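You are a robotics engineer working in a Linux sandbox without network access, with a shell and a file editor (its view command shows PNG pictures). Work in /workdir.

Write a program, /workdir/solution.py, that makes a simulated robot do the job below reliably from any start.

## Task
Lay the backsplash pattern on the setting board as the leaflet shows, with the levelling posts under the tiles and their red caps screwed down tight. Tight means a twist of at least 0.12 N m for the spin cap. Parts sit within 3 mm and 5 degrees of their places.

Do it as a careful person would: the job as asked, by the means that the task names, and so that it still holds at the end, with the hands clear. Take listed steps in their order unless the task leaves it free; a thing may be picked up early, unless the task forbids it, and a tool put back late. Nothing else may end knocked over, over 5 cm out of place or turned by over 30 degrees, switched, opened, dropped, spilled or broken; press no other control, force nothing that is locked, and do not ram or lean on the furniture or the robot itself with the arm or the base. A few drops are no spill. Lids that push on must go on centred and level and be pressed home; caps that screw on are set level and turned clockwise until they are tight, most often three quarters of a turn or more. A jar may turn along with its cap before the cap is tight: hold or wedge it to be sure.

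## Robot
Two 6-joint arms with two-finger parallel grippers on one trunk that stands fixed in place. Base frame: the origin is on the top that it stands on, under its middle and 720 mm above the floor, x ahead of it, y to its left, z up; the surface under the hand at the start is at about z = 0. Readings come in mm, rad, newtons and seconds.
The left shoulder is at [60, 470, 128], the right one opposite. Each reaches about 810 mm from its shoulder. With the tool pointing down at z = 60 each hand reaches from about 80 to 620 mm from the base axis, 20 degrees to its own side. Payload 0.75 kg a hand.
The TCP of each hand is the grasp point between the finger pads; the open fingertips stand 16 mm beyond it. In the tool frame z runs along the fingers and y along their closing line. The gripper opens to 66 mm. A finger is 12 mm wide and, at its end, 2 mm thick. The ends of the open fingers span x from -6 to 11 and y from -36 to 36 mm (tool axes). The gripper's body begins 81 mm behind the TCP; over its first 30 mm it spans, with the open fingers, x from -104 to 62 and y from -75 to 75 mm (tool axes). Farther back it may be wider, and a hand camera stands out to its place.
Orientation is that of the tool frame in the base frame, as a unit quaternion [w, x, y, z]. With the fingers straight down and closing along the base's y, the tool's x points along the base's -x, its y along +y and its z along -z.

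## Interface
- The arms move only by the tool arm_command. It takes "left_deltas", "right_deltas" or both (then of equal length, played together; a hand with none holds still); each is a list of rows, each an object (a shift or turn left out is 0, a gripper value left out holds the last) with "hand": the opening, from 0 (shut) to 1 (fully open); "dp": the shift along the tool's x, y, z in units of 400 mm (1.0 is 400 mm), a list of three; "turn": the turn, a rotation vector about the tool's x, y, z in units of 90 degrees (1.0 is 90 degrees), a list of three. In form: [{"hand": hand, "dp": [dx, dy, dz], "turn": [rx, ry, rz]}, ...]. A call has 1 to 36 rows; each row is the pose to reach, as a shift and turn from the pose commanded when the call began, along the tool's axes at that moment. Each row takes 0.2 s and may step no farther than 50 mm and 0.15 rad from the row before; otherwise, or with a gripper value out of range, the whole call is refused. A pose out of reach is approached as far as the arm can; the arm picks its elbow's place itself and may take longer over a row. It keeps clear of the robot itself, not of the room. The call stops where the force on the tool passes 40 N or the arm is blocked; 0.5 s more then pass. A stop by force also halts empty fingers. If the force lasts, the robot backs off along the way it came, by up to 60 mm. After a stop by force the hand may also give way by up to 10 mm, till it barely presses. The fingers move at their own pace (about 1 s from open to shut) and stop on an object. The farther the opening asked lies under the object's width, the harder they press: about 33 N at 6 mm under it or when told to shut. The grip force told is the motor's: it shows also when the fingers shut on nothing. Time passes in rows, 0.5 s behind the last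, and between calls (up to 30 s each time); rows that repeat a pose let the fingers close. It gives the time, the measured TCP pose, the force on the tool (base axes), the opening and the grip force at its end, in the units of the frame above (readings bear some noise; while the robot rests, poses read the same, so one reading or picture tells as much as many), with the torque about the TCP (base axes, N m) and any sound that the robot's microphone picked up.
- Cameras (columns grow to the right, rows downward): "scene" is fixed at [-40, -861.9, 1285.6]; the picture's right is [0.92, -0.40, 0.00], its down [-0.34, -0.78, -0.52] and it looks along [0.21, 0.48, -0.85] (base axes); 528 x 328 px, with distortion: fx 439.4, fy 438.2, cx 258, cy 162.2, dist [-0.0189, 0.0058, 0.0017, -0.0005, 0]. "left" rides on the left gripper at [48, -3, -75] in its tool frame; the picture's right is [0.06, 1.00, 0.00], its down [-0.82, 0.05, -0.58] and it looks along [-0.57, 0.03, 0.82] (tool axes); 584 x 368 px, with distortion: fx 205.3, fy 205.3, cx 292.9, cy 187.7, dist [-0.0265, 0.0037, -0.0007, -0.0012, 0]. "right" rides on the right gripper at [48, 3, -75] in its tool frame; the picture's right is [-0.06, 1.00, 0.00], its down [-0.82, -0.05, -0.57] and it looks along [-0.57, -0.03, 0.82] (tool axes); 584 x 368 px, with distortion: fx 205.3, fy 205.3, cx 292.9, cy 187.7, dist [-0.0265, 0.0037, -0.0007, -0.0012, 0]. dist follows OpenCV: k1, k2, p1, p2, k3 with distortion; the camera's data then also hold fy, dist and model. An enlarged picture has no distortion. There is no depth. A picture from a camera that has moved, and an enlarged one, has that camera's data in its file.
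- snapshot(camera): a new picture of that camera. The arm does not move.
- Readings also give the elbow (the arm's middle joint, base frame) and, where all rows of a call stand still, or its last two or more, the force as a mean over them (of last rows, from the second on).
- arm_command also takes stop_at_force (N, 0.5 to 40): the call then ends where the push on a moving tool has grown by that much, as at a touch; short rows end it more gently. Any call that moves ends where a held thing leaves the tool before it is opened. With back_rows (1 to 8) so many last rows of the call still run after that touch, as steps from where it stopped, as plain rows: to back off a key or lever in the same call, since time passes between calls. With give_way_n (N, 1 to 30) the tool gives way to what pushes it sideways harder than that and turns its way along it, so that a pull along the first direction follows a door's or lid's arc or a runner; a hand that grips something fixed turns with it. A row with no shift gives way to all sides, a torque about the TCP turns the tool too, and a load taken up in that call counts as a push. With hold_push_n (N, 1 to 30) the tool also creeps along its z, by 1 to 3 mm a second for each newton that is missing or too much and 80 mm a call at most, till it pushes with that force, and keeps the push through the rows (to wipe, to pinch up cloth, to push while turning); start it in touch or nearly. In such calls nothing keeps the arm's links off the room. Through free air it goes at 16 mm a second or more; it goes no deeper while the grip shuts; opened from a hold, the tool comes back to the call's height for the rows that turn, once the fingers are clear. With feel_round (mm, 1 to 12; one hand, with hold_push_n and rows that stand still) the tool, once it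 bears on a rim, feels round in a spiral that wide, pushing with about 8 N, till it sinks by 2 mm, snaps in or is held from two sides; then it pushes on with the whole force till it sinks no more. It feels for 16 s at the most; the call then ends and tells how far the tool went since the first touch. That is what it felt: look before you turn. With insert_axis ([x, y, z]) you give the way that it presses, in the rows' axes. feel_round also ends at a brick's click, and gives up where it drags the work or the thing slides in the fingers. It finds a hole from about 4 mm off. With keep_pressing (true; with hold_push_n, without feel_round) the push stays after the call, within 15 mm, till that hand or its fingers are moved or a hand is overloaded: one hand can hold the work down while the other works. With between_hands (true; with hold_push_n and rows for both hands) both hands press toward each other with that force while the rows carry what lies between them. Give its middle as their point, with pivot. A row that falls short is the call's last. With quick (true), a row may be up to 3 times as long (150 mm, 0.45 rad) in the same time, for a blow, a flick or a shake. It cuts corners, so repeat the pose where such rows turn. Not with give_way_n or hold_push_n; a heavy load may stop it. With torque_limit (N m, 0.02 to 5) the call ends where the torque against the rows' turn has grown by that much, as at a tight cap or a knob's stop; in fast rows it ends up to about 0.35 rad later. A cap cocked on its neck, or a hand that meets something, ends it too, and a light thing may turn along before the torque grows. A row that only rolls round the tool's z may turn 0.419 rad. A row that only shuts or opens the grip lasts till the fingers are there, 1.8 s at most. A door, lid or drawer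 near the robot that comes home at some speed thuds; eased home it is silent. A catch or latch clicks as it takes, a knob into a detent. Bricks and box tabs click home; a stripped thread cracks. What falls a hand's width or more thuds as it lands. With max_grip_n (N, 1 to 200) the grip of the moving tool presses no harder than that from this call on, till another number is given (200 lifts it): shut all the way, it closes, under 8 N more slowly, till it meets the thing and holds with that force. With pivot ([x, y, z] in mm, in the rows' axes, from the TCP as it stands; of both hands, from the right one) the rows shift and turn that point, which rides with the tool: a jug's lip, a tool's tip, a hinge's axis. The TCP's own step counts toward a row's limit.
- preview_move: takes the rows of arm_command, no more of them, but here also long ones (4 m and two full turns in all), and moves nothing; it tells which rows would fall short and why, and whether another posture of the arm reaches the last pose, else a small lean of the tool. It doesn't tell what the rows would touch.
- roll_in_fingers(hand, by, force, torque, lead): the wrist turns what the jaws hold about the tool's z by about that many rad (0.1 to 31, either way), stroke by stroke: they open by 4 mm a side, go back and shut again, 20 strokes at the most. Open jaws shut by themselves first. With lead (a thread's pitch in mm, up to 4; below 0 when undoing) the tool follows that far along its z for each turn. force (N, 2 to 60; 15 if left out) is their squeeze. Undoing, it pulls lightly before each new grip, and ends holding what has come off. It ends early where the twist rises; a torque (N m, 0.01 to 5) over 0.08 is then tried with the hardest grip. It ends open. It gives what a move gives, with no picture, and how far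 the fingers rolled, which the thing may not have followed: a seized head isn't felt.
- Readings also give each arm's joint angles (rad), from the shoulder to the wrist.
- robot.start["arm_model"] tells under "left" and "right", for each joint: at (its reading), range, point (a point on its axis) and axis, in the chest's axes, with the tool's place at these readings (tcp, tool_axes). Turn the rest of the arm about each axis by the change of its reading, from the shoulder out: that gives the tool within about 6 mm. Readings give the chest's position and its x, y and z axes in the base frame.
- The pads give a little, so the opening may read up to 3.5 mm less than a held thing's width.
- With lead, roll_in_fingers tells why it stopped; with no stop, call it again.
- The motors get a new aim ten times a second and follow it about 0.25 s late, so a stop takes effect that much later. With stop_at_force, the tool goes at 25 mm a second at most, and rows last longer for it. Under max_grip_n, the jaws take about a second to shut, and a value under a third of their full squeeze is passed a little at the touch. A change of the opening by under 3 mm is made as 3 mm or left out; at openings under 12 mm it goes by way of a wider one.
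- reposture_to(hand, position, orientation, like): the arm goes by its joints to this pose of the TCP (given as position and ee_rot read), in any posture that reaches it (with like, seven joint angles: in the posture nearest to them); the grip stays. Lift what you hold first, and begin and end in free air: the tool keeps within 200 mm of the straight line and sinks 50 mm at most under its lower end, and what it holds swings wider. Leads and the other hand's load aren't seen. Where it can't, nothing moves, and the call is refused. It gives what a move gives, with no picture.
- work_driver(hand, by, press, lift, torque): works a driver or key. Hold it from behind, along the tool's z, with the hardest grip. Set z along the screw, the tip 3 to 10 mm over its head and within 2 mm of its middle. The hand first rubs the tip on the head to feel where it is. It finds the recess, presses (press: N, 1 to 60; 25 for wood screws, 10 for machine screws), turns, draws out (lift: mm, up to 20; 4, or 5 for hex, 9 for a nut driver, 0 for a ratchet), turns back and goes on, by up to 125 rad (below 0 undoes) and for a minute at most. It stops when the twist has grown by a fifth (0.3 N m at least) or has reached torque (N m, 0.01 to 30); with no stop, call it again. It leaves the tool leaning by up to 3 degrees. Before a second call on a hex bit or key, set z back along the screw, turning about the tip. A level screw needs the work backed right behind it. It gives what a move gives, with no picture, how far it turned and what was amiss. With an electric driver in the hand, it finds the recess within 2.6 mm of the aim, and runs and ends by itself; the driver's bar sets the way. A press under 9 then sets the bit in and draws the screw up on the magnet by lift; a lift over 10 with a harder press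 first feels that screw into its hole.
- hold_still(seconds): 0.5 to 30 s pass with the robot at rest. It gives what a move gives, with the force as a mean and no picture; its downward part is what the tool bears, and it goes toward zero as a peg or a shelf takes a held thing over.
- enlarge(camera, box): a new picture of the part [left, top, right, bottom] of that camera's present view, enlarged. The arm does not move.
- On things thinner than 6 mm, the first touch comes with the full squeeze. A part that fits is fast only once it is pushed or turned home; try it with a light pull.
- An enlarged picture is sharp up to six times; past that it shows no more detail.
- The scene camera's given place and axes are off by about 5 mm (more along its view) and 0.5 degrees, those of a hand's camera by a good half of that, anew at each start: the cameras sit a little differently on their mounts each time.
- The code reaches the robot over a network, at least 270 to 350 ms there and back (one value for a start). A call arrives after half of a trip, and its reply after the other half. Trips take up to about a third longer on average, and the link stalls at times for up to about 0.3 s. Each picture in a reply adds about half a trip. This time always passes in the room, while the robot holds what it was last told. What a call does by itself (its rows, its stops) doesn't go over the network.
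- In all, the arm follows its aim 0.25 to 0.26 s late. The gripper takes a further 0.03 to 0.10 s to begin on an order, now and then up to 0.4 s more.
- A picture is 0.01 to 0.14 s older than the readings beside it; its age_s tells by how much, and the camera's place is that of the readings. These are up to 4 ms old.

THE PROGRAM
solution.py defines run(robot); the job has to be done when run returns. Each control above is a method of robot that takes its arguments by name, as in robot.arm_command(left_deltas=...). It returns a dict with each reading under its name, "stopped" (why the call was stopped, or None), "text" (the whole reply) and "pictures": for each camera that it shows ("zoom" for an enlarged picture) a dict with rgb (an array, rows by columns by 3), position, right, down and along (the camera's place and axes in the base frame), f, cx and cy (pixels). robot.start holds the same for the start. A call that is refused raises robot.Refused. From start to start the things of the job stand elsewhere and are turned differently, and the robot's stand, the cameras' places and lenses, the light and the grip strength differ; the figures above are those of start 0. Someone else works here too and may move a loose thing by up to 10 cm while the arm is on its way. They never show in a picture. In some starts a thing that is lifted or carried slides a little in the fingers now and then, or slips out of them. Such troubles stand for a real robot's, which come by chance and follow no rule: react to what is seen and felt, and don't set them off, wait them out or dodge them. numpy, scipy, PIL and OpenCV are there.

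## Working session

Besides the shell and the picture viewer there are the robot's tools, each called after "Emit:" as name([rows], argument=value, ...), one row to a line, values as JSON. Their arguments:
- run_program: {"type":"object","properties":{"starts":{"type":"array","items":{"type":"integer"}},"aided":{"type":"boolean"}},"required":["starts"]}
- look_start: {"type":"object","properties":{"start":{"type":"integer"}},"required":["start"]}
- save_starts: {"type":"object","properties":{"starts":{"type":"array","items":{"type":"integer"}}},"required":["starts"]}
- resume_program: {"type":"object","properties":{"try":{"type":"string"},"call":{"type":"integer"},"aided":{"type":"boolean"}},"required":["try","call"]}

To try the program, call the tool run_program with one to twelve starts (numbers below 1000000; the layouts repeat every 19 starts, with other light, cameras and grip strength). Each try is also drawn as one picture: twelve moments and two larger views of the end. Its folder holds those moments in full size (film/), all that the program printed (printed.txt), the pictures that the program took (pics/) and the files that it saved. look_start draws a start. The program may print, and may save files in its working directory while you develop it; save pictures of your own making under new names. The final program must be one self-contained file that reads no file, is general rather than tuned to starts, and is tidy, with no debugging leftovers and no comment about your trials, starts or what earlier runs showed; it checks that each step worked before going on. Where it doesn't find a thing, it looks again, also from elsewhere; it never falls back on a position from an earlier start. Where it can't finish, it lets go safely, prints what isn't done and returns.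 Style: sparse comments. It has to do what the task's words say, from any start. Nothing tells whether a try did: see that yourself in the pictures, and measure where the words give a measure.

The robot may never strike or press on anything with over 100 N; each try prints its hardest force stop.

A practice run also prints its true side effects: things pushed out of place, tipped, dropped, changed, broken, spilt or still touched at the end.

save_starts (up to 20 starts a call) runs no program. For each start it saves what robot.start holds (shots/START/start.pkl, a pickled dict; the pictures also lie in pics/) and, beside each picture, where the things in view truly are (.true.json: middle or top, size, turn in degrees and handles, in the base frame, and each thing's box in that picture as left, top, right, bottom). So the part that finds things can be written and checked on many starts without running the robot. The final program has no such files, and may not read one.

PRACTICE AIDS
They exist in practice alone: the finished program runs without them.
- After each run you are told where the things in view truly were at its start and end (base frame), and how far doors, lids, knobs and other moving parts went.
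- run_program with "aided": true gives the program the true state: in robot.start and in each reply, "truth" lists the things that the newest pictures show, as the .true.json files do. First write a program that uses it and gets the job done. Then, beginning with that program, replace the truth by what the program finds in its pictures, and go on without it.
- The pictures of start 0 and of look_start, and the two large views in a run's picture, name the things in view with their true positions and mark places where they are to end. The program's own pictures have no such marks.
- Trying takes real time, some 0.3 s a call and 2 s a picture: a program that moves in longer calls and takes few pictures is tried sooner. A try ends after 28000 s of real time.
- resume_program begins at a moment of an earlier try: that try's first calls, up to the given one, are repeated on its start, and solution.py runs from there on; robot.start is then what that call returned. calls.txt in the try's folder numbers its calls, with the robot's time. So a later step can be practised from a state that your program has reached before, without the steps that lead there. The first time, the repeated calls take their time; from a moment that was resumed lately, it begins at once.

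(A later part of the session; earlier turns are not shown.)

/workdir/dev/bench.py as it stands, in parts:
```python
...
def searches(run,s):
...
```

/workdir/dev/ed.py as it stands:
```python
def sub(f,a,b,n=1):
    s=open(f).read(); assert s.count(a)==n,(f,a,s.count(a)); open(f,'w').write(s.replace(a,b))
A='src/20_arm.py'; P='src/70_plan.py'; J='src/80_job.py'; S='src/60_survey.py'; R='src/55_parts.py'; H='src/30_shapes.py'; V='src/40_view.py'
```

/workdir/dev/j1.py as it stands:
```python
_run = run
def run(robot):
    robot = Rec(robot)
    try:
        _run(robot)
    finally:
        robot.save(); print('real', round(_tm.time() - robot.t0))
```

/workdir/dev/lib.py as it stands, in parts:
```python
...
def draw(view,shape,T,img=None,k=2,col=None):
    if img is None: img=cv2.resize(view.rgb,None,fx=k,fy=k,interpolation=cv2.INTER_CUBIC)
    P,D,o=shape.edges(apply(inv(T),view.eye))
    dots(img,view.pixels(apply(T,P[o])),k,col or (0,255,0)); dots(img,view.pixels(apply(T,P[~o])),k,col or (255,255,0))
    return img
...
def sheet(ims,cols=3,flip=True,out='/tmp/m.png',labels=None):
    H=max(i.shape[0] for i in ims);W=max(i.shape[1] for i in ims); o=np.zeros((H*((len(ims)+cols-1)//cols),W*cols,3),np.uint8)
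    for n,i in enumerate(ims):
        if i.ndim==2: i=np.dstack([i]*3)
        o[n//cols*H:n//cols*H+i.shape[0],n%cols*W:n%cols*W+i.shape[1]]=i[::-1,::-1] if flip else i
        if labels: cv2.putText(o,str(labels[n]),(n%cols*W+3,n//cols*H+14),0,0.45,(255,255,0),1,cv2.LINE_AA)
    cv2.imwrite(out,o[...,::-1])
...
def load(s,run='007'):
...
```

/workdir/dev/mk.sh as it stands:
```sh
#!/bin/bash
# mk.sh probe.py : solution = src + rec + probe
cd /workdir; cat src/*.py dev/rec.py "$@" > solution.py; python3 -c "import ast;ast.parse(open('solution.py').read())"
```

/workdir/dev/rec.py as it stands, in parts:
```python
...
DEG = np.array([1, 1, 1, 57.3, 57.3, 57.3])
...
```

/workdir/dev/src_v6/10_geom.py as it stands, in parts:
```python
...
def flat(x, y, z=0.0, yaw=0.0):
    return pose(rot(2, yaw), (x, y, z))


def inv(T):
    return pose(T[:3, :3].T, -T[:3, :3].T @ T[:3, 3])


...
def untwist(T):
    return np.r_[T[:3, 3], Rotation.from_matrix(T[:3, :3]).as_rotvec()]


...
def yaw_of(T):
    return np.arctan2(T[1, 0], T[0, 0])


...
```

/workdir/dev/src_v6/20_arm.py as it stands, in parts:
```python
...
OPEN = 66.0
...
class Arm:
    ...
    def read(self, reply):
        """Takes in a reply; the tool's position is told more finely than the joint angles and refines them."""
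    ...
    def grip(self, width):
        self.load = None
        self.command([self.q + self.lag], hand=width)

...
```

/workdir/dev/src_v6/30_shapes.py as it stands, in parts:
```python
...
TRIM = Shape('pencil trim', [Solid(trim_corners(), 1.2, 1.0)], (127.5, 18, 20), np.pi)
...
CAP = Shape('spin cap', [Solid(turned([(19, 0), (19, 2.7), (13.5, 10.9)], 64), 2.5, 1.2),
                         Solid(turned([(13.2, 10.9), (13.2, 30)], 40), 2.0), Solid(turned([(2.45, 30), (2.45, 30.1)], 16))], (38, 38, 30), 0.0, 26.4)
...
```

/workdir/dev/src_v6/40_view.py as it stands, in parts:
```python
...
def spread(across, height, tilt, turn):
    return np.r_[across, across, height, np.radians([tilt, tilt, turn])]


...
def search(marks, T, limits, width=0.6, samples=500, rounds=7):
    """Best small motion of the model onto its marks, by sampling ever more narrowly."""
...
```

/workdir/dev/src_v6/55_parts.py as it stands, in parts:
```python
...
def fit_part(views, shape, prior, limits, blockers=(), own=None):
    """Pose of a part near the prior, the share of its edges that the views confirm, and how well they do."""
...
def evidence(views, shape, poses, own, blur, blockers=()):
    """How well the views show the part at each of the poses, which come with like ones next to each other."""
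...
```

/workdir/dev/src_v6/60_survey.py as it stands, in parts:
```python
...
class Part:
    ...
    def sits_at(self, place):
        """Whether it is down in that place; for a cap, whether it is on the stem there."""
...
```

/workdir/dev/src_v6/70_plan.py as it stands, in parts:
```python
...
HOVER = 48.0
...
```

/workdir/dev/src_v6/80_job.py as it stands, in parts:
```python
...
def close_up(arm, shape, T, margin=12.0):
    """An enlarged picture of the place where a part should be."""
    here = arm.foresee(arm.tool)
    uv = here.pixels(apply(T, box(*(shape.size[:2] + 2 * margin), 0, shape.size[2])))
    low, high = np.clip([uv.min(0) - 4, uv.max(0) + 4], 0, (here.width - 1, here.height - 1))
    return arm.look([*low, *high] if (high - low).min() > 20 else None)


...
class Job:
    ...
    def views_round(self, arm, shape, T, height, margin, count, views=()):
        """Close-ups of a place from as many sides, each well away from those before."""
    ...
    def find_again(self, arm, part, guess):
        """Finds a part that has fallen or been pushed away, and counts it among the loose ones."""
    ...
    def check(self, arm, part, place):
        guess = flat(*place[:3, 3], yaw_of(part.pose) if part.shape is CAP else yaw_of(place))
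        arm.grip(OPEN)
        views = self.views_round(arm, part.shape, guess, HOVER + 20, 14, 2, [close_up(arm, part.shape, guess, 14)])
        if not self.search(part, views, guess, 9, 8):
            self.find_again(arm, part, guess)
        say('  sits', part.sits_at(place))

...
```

View /workdir/runs/020_start44/film.png

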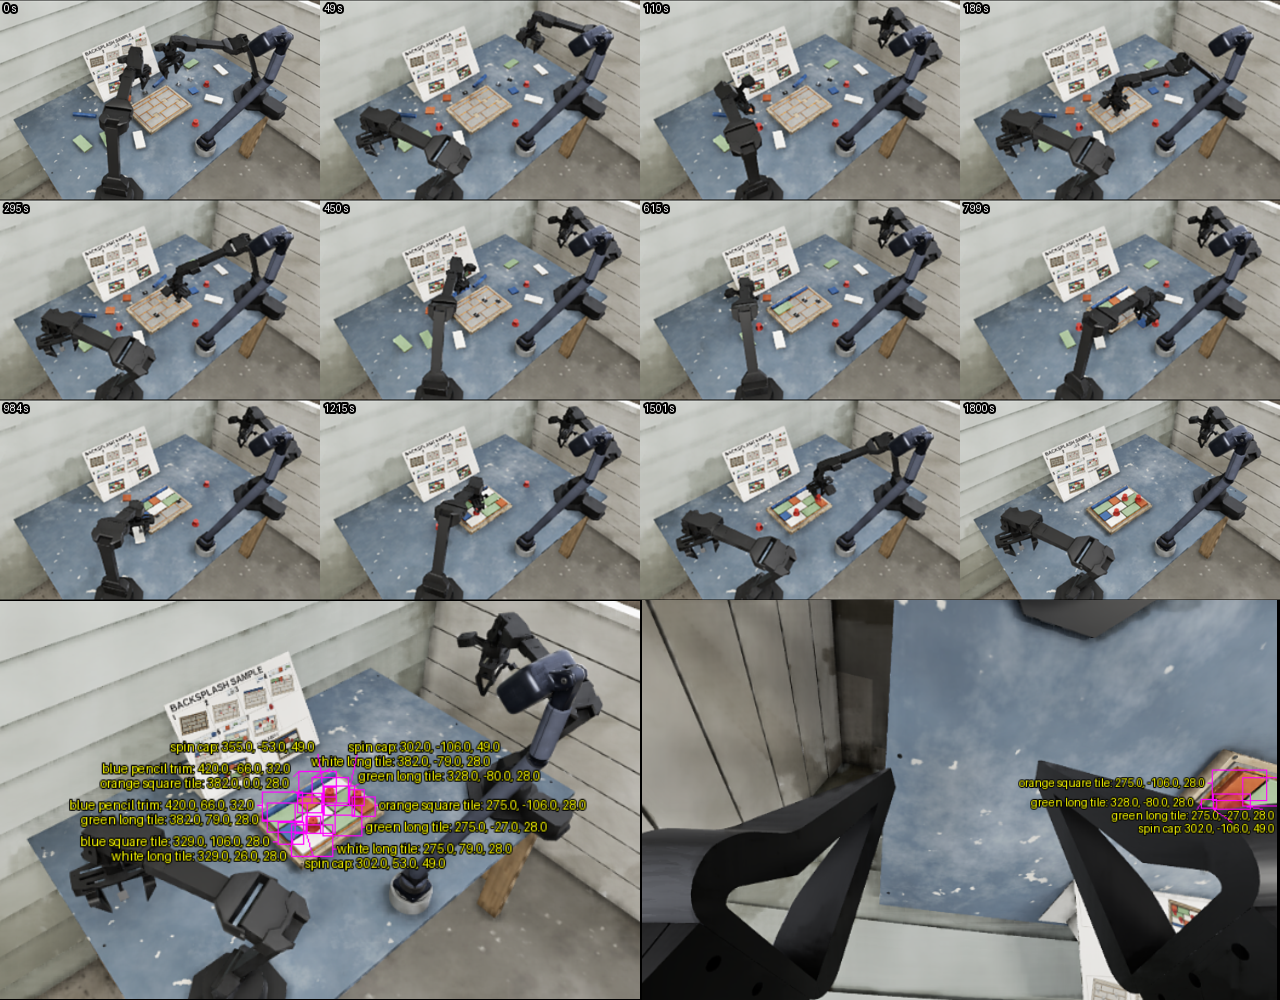

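```bash
cd /workdir && grep -h -E "stroke True" -B3 runs/020_start*/out.txt | grep creep | cut -c1-40 | awk '{print $4}' | sort -n | awk '{a[NR]=$1} END {print NR, a[1], a[int(NR/2)], a[NR]}'; grep -c "stroke True" runs/020_start*/out.txt; sed -n '/CHECKPOINT 16/,$p' runs/020_start44/out.txt | cut -c1-170; grep -i -h -o -E "sound[^.]*\.|crack[^.]*\.|thud[^.]*\." runs/020_start*/out.txt | sort | uniq -c
```

```text
75 0.09 0.31 0.53
runs/020_start11/out.txt:3
runs/020_start12/out.txt:3
runs/020_start16/out.txt:3
runs/020_start35/out.txt:3
runs/020_start37/out.txt:3
runs/020_start40/out.txt:3
runs/020_start44/out.txt:3
runs/020_start46/out.txt:3
runs/020_start48/out.txt:3
runs/020_start51/out.txt:3
runs/020_start53/out.txt:3
runs/020_start55/out.txt:3
CHECKPOINT 16 call 788
1540 cap [375 245] left [ 0.  0. 32.] lean 0.00 0 play 14 7.0 8 cost 0.0 to [110  72] False
  inspect share 0.90 [-0.3   0.45 -0.06 -0.01 -0.   -0.  ]
  pick miss [ 0.02  0.21 -0.27]
  gripped 24.7
  in hand share 0.83 [ 0.29  0.05 -0.33  0.01 -0.39 -0.  ] 24.7
  in hand share 0.83 [ 0.08  0.01 -0.13  0.02 -0.03 -0.  ] 24.7
  in hand share 0.85 [-0.08  0.03  0.05  0.01  0.02 -0.  ] 24.7
1582 cap [110  73] right [ 0.  0. 32.] lean 0.00 0 play 14 7.0 8 cost 0.0 to [356 -53] True
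  inspect share 0.94 [ 1.32  0.06 -0.06  0.    0.01 -0.  ]
  pick miss [0.95 0.97 1.94]
  gripped 24.5
  in hand share 0.86 [ 0.58  0.09  0.01 -0.06 -0.01  0.  ] 24.5
  in hand share 0.88 [ 0.08  0.08 -0.02 -0.05 -0.05 -0.  ] 24.5
  in hand share 0.86 [-0.01  0.01  0.04 -0.03 -0.04 -0.  ] 24.5
  cap down [ 0.57 -0.27 -4.78 -0.06 -0.03  0.2 ]
  search 9 2 share 0.87 [ 0.15  0.4   4.81 -0.08  0.04 -0.  ] z 38.8
  sits True
  stroke False wrist 2.70 [-0.63 -0.29  0.48] 24.5
  stroke False wrist 2.70 [-0.61  0.03  1.74] 24.3
  stroke False wrist 2.70 [0.07 0.73 1.17] 24.1
  stroke False wrist 2.69 [-0.01 -0.05  0.69] 23.2
    creep -1.79 0.044 0.16 []
    creep -1.75 0.054 0.27 []
    creep -1.71 0.066 0.34 []
  stroke True wrist -1.71 [-0.06  0.17 -0.89] 23.0
  search 9 2 share 0.91 [-0.2   0.23 -0.43  0.15  0.17 -0.  ] z 33.6
  sits True
```

```bash
cd /workdir && cat > dev/sounds.py <<'EOF'
import pickle,sys,glob,re,collections
import numpy as np
for f in sorted(glob.glob(f'/workdir/runs/{sys.argv[1]}_start*/log.pkl')):
    log=pickle.load(open(f,'rb')); c=collections.Counter(); F=0; tq=0
    for name,k,r in log:
        if name=='arm_command':
            for l in r['text'].split('\n'):
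                if not l.startswith(('left_','right_','chest','time')): c[re.sub(r'[-\d.]+','#',l)[:70]]+=1
            F=max(F,*[np.linalg.norm(r[s+'_contact_force']) for s in ('left','right')])
    print(f.split('/')[-2],'maxF %.0f'%F,{k:v for k,v in c.items() if 'joints allow' not in k and 'orque' not in k and k})
EOF
python3 dev/sounds.py 020 | cut -c1-420
```

```text
020_start11 maxF 33 {}
020_start12 maxF 31 {'stopped in row # (right hand): the held thing left the tool; the comma': 1}
020_start16 maxF 29 {}
020_start35 maxF 27 {}
020_start37 maxF 30 {}
020_start40 maxF 32 {'stopped in row # (left hand): the held thing left the tool; the comman': 1}
020_start44 maxF 32 {}
020_start46 maxF 31 {}
020_start48 maxF 30 {}
020_start51 maxF 33 {}
020_start53 maxF 31 {}
020_start55 maxF 30 {}
```

```bash
cd /workdir && cat > dev/verdicts.py <<'EOF'
"""logged 'check' verdicts against the truth"""
exec(open('/workdir/dev/bench.py').read())
run=sys.argv[1]
for s in sorted(int(f.split('start')[-1]) for f in glob.glob(f'/workdir/runs/{run}_start*')):
    for i,j,part,vs,guess,radius,span,place,T,share,t in searches(run,s):
        if t is None or radius>20: continue
        part.pose=T; mine=part.sits_at(place) and share>=(0.68 if part.shape is TRIM else 0.55)
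        true=abs(t['centre'][2]-place[2,3]-part.shape.size[2]/2)<(0.9 if part.shape is not CAP else 8) and t['tilt']<(2 if part.shape is not CAP else 8)
        if mine!=true or not true: print(s,i,part.kind,'%.2f'%share,untwist(inv(guess)@T)*DEG,'mine',mine,'truth',t['centre'],t['tilt'])
EOF
python3 dev/verdicts.py 020
```

```text
12 280 trim 0.82 [ 2.85  0.57  2.29 -0.07 -2.12 -0.04] mine False truth [419.0, 36.0, 34.0] 2
37 303 trim 0.77 [  0.15  -2.69   1.19 -15.27  -0.3   -0.16] mine False truth [420.0, -66.0, 32.0] 0
37 349 trim 0.83 [  0.48  -2.21   1.26 -15.09  -0.39  -0.05] mine False truth [419.0, -66.0, 32.0] 0
37 473 orange 0.71 [-0.23 -0.43  1.06 -0.09  4.6   0.07] mine False truth [381.0, 0.0, 28.0] 0
```

```bash
cd /workdir && cat > /tmp/fn.py <<'EOF'
exec(open('/workdir/dev/bench.py').read())
ims=[]
for i,j,part,vs,guess,radius,span,place,T,share,t in searches('020',37):
    if i in (303,473):
        lim=spread(1.0,0.8,1.2,1.2)
        G,sg,qg=fit_part(vs,part.shape,guess,lim,(),part.colour)
        print(i,'seat fit',untwist(inv(guess)@G)*DEG,sg,qg,evidence(vs,part.shape,G[None],part.colour,0.6),'chosen',fit_part(vs,part.shape,T,lim,(),part.colour)[1:],evidence(vs,part.shape,T[None],part.colour,0.6))
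        for v in vs:
            k=min(1.0,520/v.width,400/v.height)
            ims+=[cv2.resize(x,None,fx=k,fy=k) for x in (v.rgb,draw(v,part.shape,T,k=1),draw(v,part.shape,guess,k=1))]
sheet(ims,3)
EOF
python3 /tmp/fn.py
```

```text
303 seat fit [ 0.63 -0.13  0.18  0.56 -0.06  0.07] 0.8789237668161435 0.4410503222065503 [0.73] chosen (np.float64(0.762114537444934), np.float64(0.4709326949829413)) [0.76]
473 seat fit [ 0.26 -0.36  0.59  0.44  1.    0.08] 0.6481481481481481 0.37159497216901083 [0.63] chosen (np.float64(0.7175925925925926), np.float64(0.4276781688406316)) [0.63]
```

View /tmp/m.png

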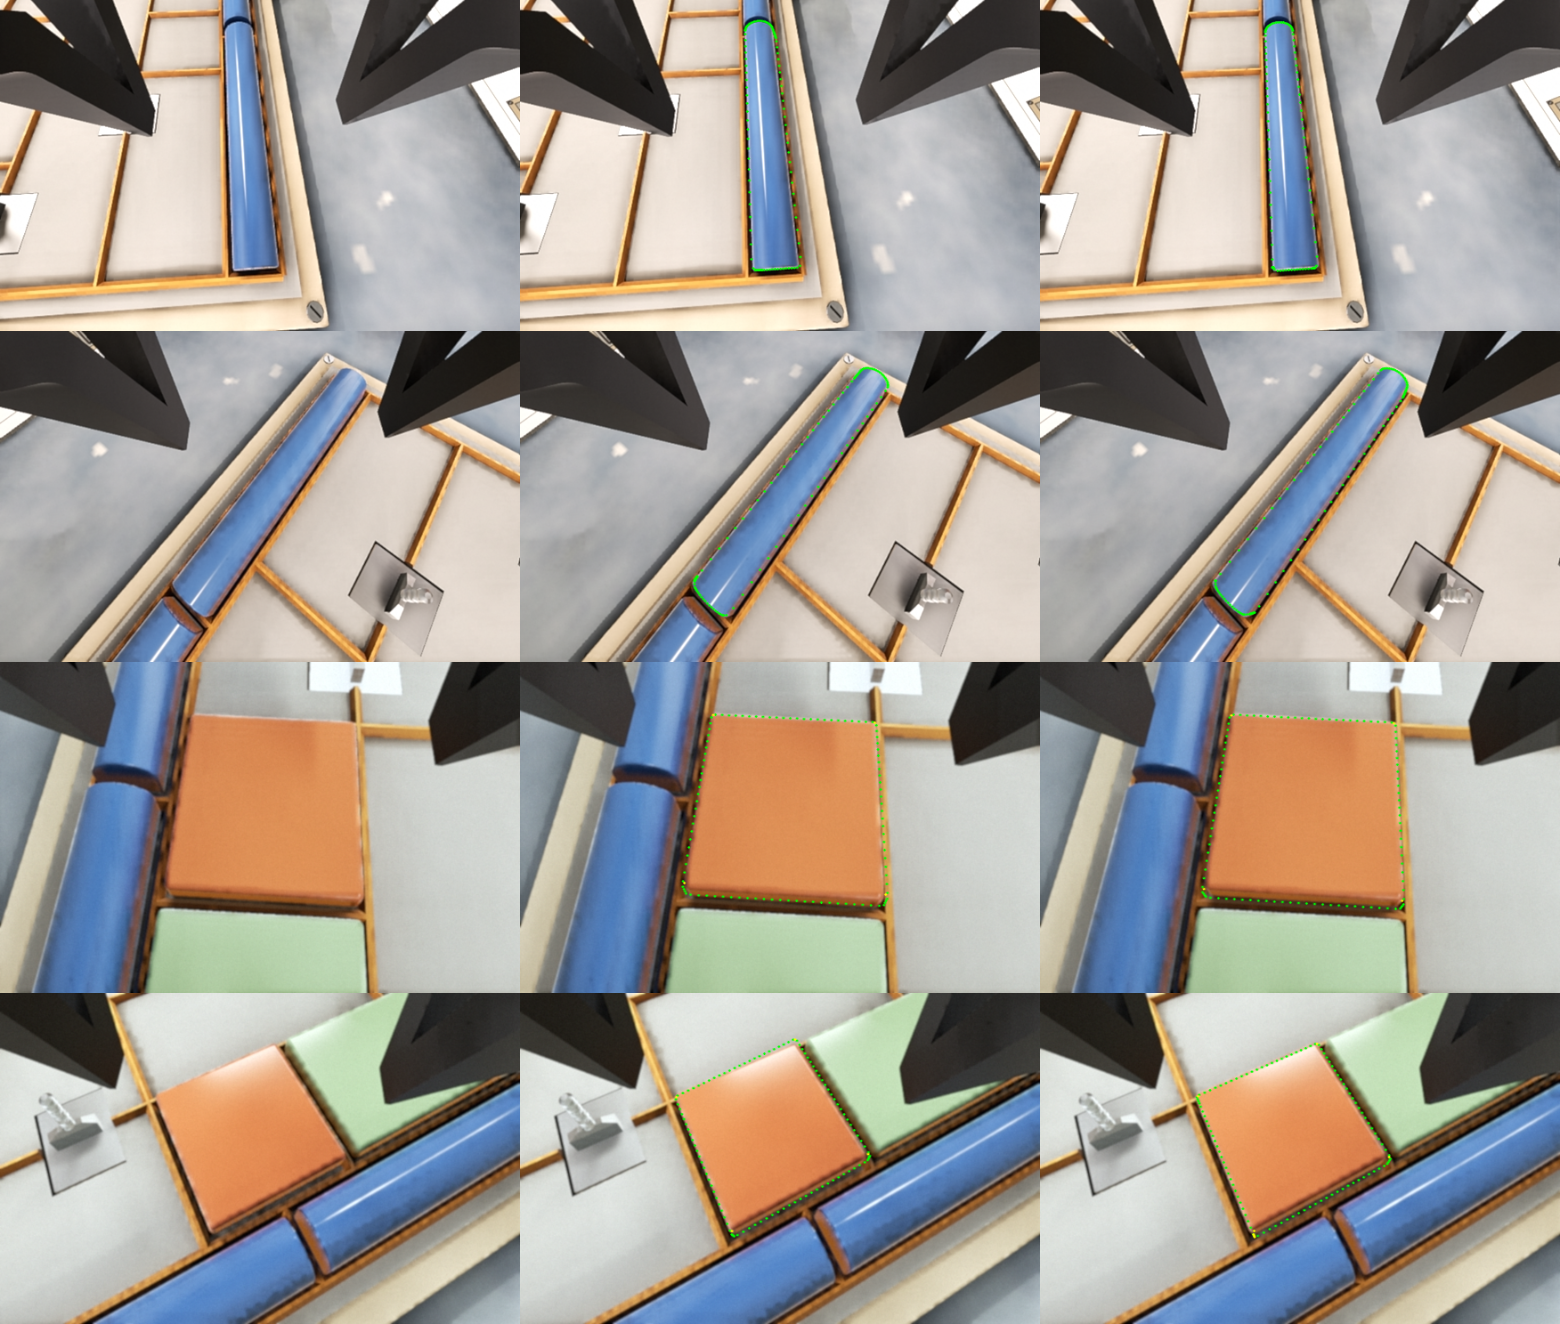

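```bash
cd /workdir && python3 - <<'EOF'
exec(open('dev/ed.py').read())
sub(J,"""        guess = flat(*place[:3, 3], yaw_of(part.pose) if part.shape is CAP else yaw_of(place))
        arm.grip(OPEN)
        views = self.views_round(arm, part.shape, guess, HOVER + 20, 14, 2, [close_up(arm, part.shape, guess, 14)])
        if not self.search(part, views, guess, 9, 8):
            self.find_again(arm, part, guess)
""","""        \"\"\"Looks from two sides how a part lies at its place, and from two more if it seems not to sit.\"\"\"
        guess = flat(*place[:3, 3], yaw_of(part.pose) if part.shape is CAP else yaw_of(place))
        arm.grip(OPEN)
        views = [close_up(arm, part.shape, guess, 14)]
        for count in (2, 4):
            views = self.views_round(arm, part.shape, guess, HOVER + 20, 14, count, views)
            found = self.search(part, views, guess, 9, 8)
            if found and part.sits_at(place):
                break
        if not found:
            self.find_again(arm, part, guess)
""")
EOF
sed -n '/CHECKPOINT 2 /,/CHECKPOINT 3 /p' runs/020_start37/out.txt | cut -c1-150; sed -n '/CHECKPOINT 0 /,/CHECKPOINT 2 /p' runs/020_start44/out.txt | cut -c1-150;  python3 dev/odd.py 020 53 55 | cut -c1-170 | tail -n +6
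```

```text
CHECKPOINT 2 call 143
280 post [468  14] left [-1.  0. 21.] lean 0.24 0 play 8 4.0 2 cost 4.6 to [354 -47] True
  inspect share 0.87 [-1.47  0.24  0.14 -0.    0.   -3.39]
  pick miss [-0.65 -0.23 -0.73]
  gripped 2.9
  in hand share 0.72 [ 0.32  0.05  0.2  -0.02  0.08  0.03] 2.9
  in hand share 0.69 [-0.15  0.02  1.61 -0.03 -5.93  0.03] 2.9
  in hand share 0.63 [ 1.1   0.03  0.05 -0.04 -0.4   0.04] 2.9
  post miss 8.5 [-0.11 -0.15  0.67]
  post miss 5 [-2.01 -0.77 -3.49]
  post down [-4.6  -0.54 -6.09  0.56  0.63 -0.31]
  in hand share 0.67 [ 0.43 -0.03  0.2   0.01  0.13  0.01] 2.9
  post miss 8.5 [ 2.61  1.63 -0.96]
  post miss 5 [ 0.4   0.26 -1.66]
  post down [-0.12  1.5  -5.94  0.66  0.38  0.22]
  in hand share 0.69 [ 0.    0.06  0.06 -0.05  0.11  0.04] 2.9
  post miss 8.5 [0.64 0.25 2.3 ]
  post miss 5 [ 0.64  0.34 -1.38]
  post down [ 0.72  2.34 -3.05  0.59  0.06  0.44]
  search 9 2 share 0.81 [-0.11 -0.58  0.5   0.25 -0.4  -0.01] z 19.5
  sits True
CHECKPOINT 3 call 217
CHECKPOINT 0 call 74
140 post [ 412 -216] right [ 1.  0. 21.] lean 0.12 0 play 14 7.0 8 cost 0.5 to [303  52] True
  inspect share 0.92 [ 0.42  0.84  0.1   0.01 -0.01  1.09]
  pick miss [ 0.28  0.27 -0.52]
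  gripped 2.7
  in hand share 0.95 [ 0.56  0.22 -0.13 -0.03 -0.68 -0.04] 2.7
  in hand share 0.91 [ 0.09  0.03 -0.07 -0.03 -0.52 -0.02] 2.7
  in hand share 0.96 [ 0.02  0.02  0.03 -0.02 -0.2  -0.02] 2.7
  post miss 8.5 [-0.25 -1.68 -3.65]
  post miss 5 [0.08 0.32 1.98]
  post down [-0.1   0.04 -2.44  0.17  0.16 -0.19]
  in hand share 0.87 [-0.07 -0.    0.08 -0.02  0.05 -0.01] 2.7
  post miss 8.5 [ 0.18 -0.41 -0.63]
  post miss 5 [-0.54  0.28 -1.67]
  post down [-0.69 -0.67 -3.74 -0.22  0.11  0.19]
  in hand share 0.89 [ 0.04 -0.01  0.04 -0.   -0.08 -0.01] 2.7
  post miss 8.5 [-0.12  0.31 -0.77]
  post miss 5 [-0.19 -0.12  0.75]
  post down [ 0.45  0.04  0.34 -0.16  0.06 -0.34]
  search 9 2 share 0.88 [-0.22  0.16  0.05  0.14 -0.36 -0.06] z 19.0
  sits True
CHECKPOINT 1 call 141
257 post [ 400 -303] right [ 3.  0. 20.] lean 0.00 0 play 14 7.0 8 cost 0.2 to [ 302 -106] True
  inspect share 0.89 [ 0.97  0.25  0.08  0.   -0.01  0.27]
  pick miss [-0.4   1.8   0.56]
  gripped 2.5
  in hand share 0.90 [-0.02  0.17 -0.37  0.01 -0.9  -0.05] 2.5
  in hand share 0.88 [ 0.09  0.04 -0.14 -0.01 -0.39 -0.03] 2.5
  in hand share 0.90 [ 0.04  0.02 -0.01  0.   -0.18 -0.02] 2.5
  post miss 8.5 [ 0.03  0.   -0.3 ]
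  post miss 5 [ 0.2  -0.46  0.99]
  post down [-1.44 -0.33 -2.31 -0.23  0.53 -0.1 ]
  in hand share 0.88 [ 0.05  0.05 -0.08 -0.07 -0.46 -0.01] 2.5
  post miss 8.5 [ 0.2  -0.21 -0.29]
  post miss 5 [0.23 0.16 0.04]
  post down [-1.1  -0.42 -2.12 -0.25  0.52  0.04]
  in hand share 0.89 [ 0.1  -0.02 -0.03 -0.03 -0.45 -0.01] 2.5
  post miss 8.5 [0.31 0.46 0.4 ]
  post miss 5 [ 0.31  0.12 -0.16]
  post down [ 0.47  0.19  0.7  -0.15 -0.23 -0.2 ]
  search 9 2 share 0.88 [-0.49  0.22 -0.07 -0.2  -0.3  -0.25] z 18.9
  sits True
CHECKPOINT 2 call 196
 post miss 5 [-1.08 -1.41 -2.45]
 post down [-2.05 -2.37 -7.25 -0.79 0.63 -0.12]
 post down [-1.41 0.03 -3.18 -0.2 0.19 -0.1 ]
 post down [-0.78 -0.27 -2.68 -0.21 0.18 0.24]
[2 call 182] 345 post [530 -36] right [-3.  0. 22.] lean 0.36 0 14 7.0 8 2.5 to [355 -49] True
 inspect share 0.71 [-1.16 2.8 0.05 -0.01 -0. -5.12]
 post down [-1.72 -1.08 -2.65 -0.41 0.31 0.08]
 post down [-1.51 -1.17 -2.24 -0.34 0.25 -0.26]
[6 call 317] 597 orange [181 206] left [ 1.  0. 20.] lean 0.12 0 14 7.0 8 0.5 to [381   4] True
 tile miss [ 0.44 -1.31 0.88]
 tile down [-1.66 1.25 -3.76 0.59 0.36 -0.07]
[8 call 387] 766 blue [133 -12] left [ 3.  0. 20.] lean 0.00 0 14 7.0 8 0.0 to [327 109] True
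 pick miss [-0.38 1.96 -1.94]
[14 call 632] 1182 cap [590 349] left [ 0.  0. 32.] lean 0.00 0 14 7.0 8 0.1 to [301  56] True
 cap down [-0.89 1.09 -9.89 0.45 0.29 -0.01]
[15 call 719] 1390 cap [ 268 -367] right [ 0.  0. 32.] lean 0.00 0 14 7.0 8 0.0 to [ 302 -102] True
 gripped 23.1
picks 20 end 16 call 798
===== 55 layout 17
[12 call 483] 960 green [155 326] left [-11.   0.  21.] lean 0.36 0 14 7.0 8 3.0 to [ 275 -129] True
 tile down [-0.55 1.47 -2.72 0.64 0.14 -0.47]
 tile down [-0.61 2.88 -2.72 0.92 0.13 -0.09]
 tile down [-0.53 1.87 -2.9 0.65 -0. 0.15]
[16 call 742] 1539 cap [225  88] left [ 0.  0. 32.] lean 0.00 0 14 7.0 8 0.0 to [110  72] False
 gripped 23.9
[16 call 742] 1585 cap [109  72] right [ 0.  0. 32.] lean 0.00 0 14 7.0 8 0.0 to [ 354 -157] True
 gripped 24.1
picks 21 end 16 call 742
```

```bash
cd /workdir && cat dev/hand_truth.py | head -30; cat dev/track.py | head -20
```

```text
"""in-hand estimates against the truth, from the logs as they were made"""
exec(open('/workdir/dev/bench.py').read())
import collections
st=collections.defaultdict(list)
for run,ss in ((sys.argv[1],sys.argv[2:]),):
  for s in ss:
    log,arms,B,notes,views=job_log(run,int(s)); prev=None
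    for i,k,r,v in notes:
        if k=='inspect': t=truth_of(v,r[0],r[1]); off=None if t is None else np.array(t['centre'])-apply(r[1],[0,0,KINDS[r[0]].size[2]/2]); off_z=0
        if k!='hand': continue
        kind,best,share,held=r; sh=KINDS[kind]; t=truth_of(v,kind,best)
        if t is None: continue
        before=v.tool@held; mid=[0,0,sh.size[2]/2]
        ez=apply(best,mid)[2]-t['centre'][2]; bz=apply(before,mid)[2]-t['centre'][2]
        et=np.degrees(tilt_of(best))-t['tilt']; bt=np.degrees(tilt_of(before))-t['tilt']
        st[sh.name].append((ez,et))
        d=untwist(inv(before)@best)*DEG
        if abs(ez)>1.8 or abs(et)>2.2 or abs(bz-ez)>2 or abs(d[0])>2.5: print(s,i,kind,'%.2f'%share,'change',d[[0,2,4]],'z err before %.1f after %.1f'%(bz,ez),'tilt err before %.1f after %.1f true %d'%(bt,et,t['tilt']))
for k,v in st.items(): v=np.array(v); print(k,len(v),'z %.2f+-%.2f'%(v[:,0].mean(),v[:,0].std()),'tilt %.2f+-%.2f'%(v[:,1].mean(),v[:,1].std()))
"""track.py RUN START x y [r]: true poses of the things near a place, whenever they change"""
import pickle,sys,numpy as np
run,s,x,y=sys.argv[1],sys.argv[2],float(sys.argv[3]),float(sys.argv[4]); r=float(sys.argv[5]) if len(sys.argv)>5 else 20
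log=pickle.load(open(f'/workdir/runs/{run}_start{s}/log.pkl','rb')); last={}
for i,(n,k,rep) in enumerate(log):
    if n=='note' or not rep.get('truth'): continue
    for t in rep['truth']:
        if np.hypot(t['centre'][0]-x,t['centre'][1]-y)<r and t['centre'][2]<56:
            v=(t['centre'],t['yaw'],t['tilt'])
            if last.get(t['name'])!=v: print(i,t['name'],*v); last[t['name']]=v
```

```bash
cd /workdir && dev/mk.sh dev/j1.py && rm -rf dev/src_v7 && cp -r src dev/src_v7
```

```text
(no output)
```

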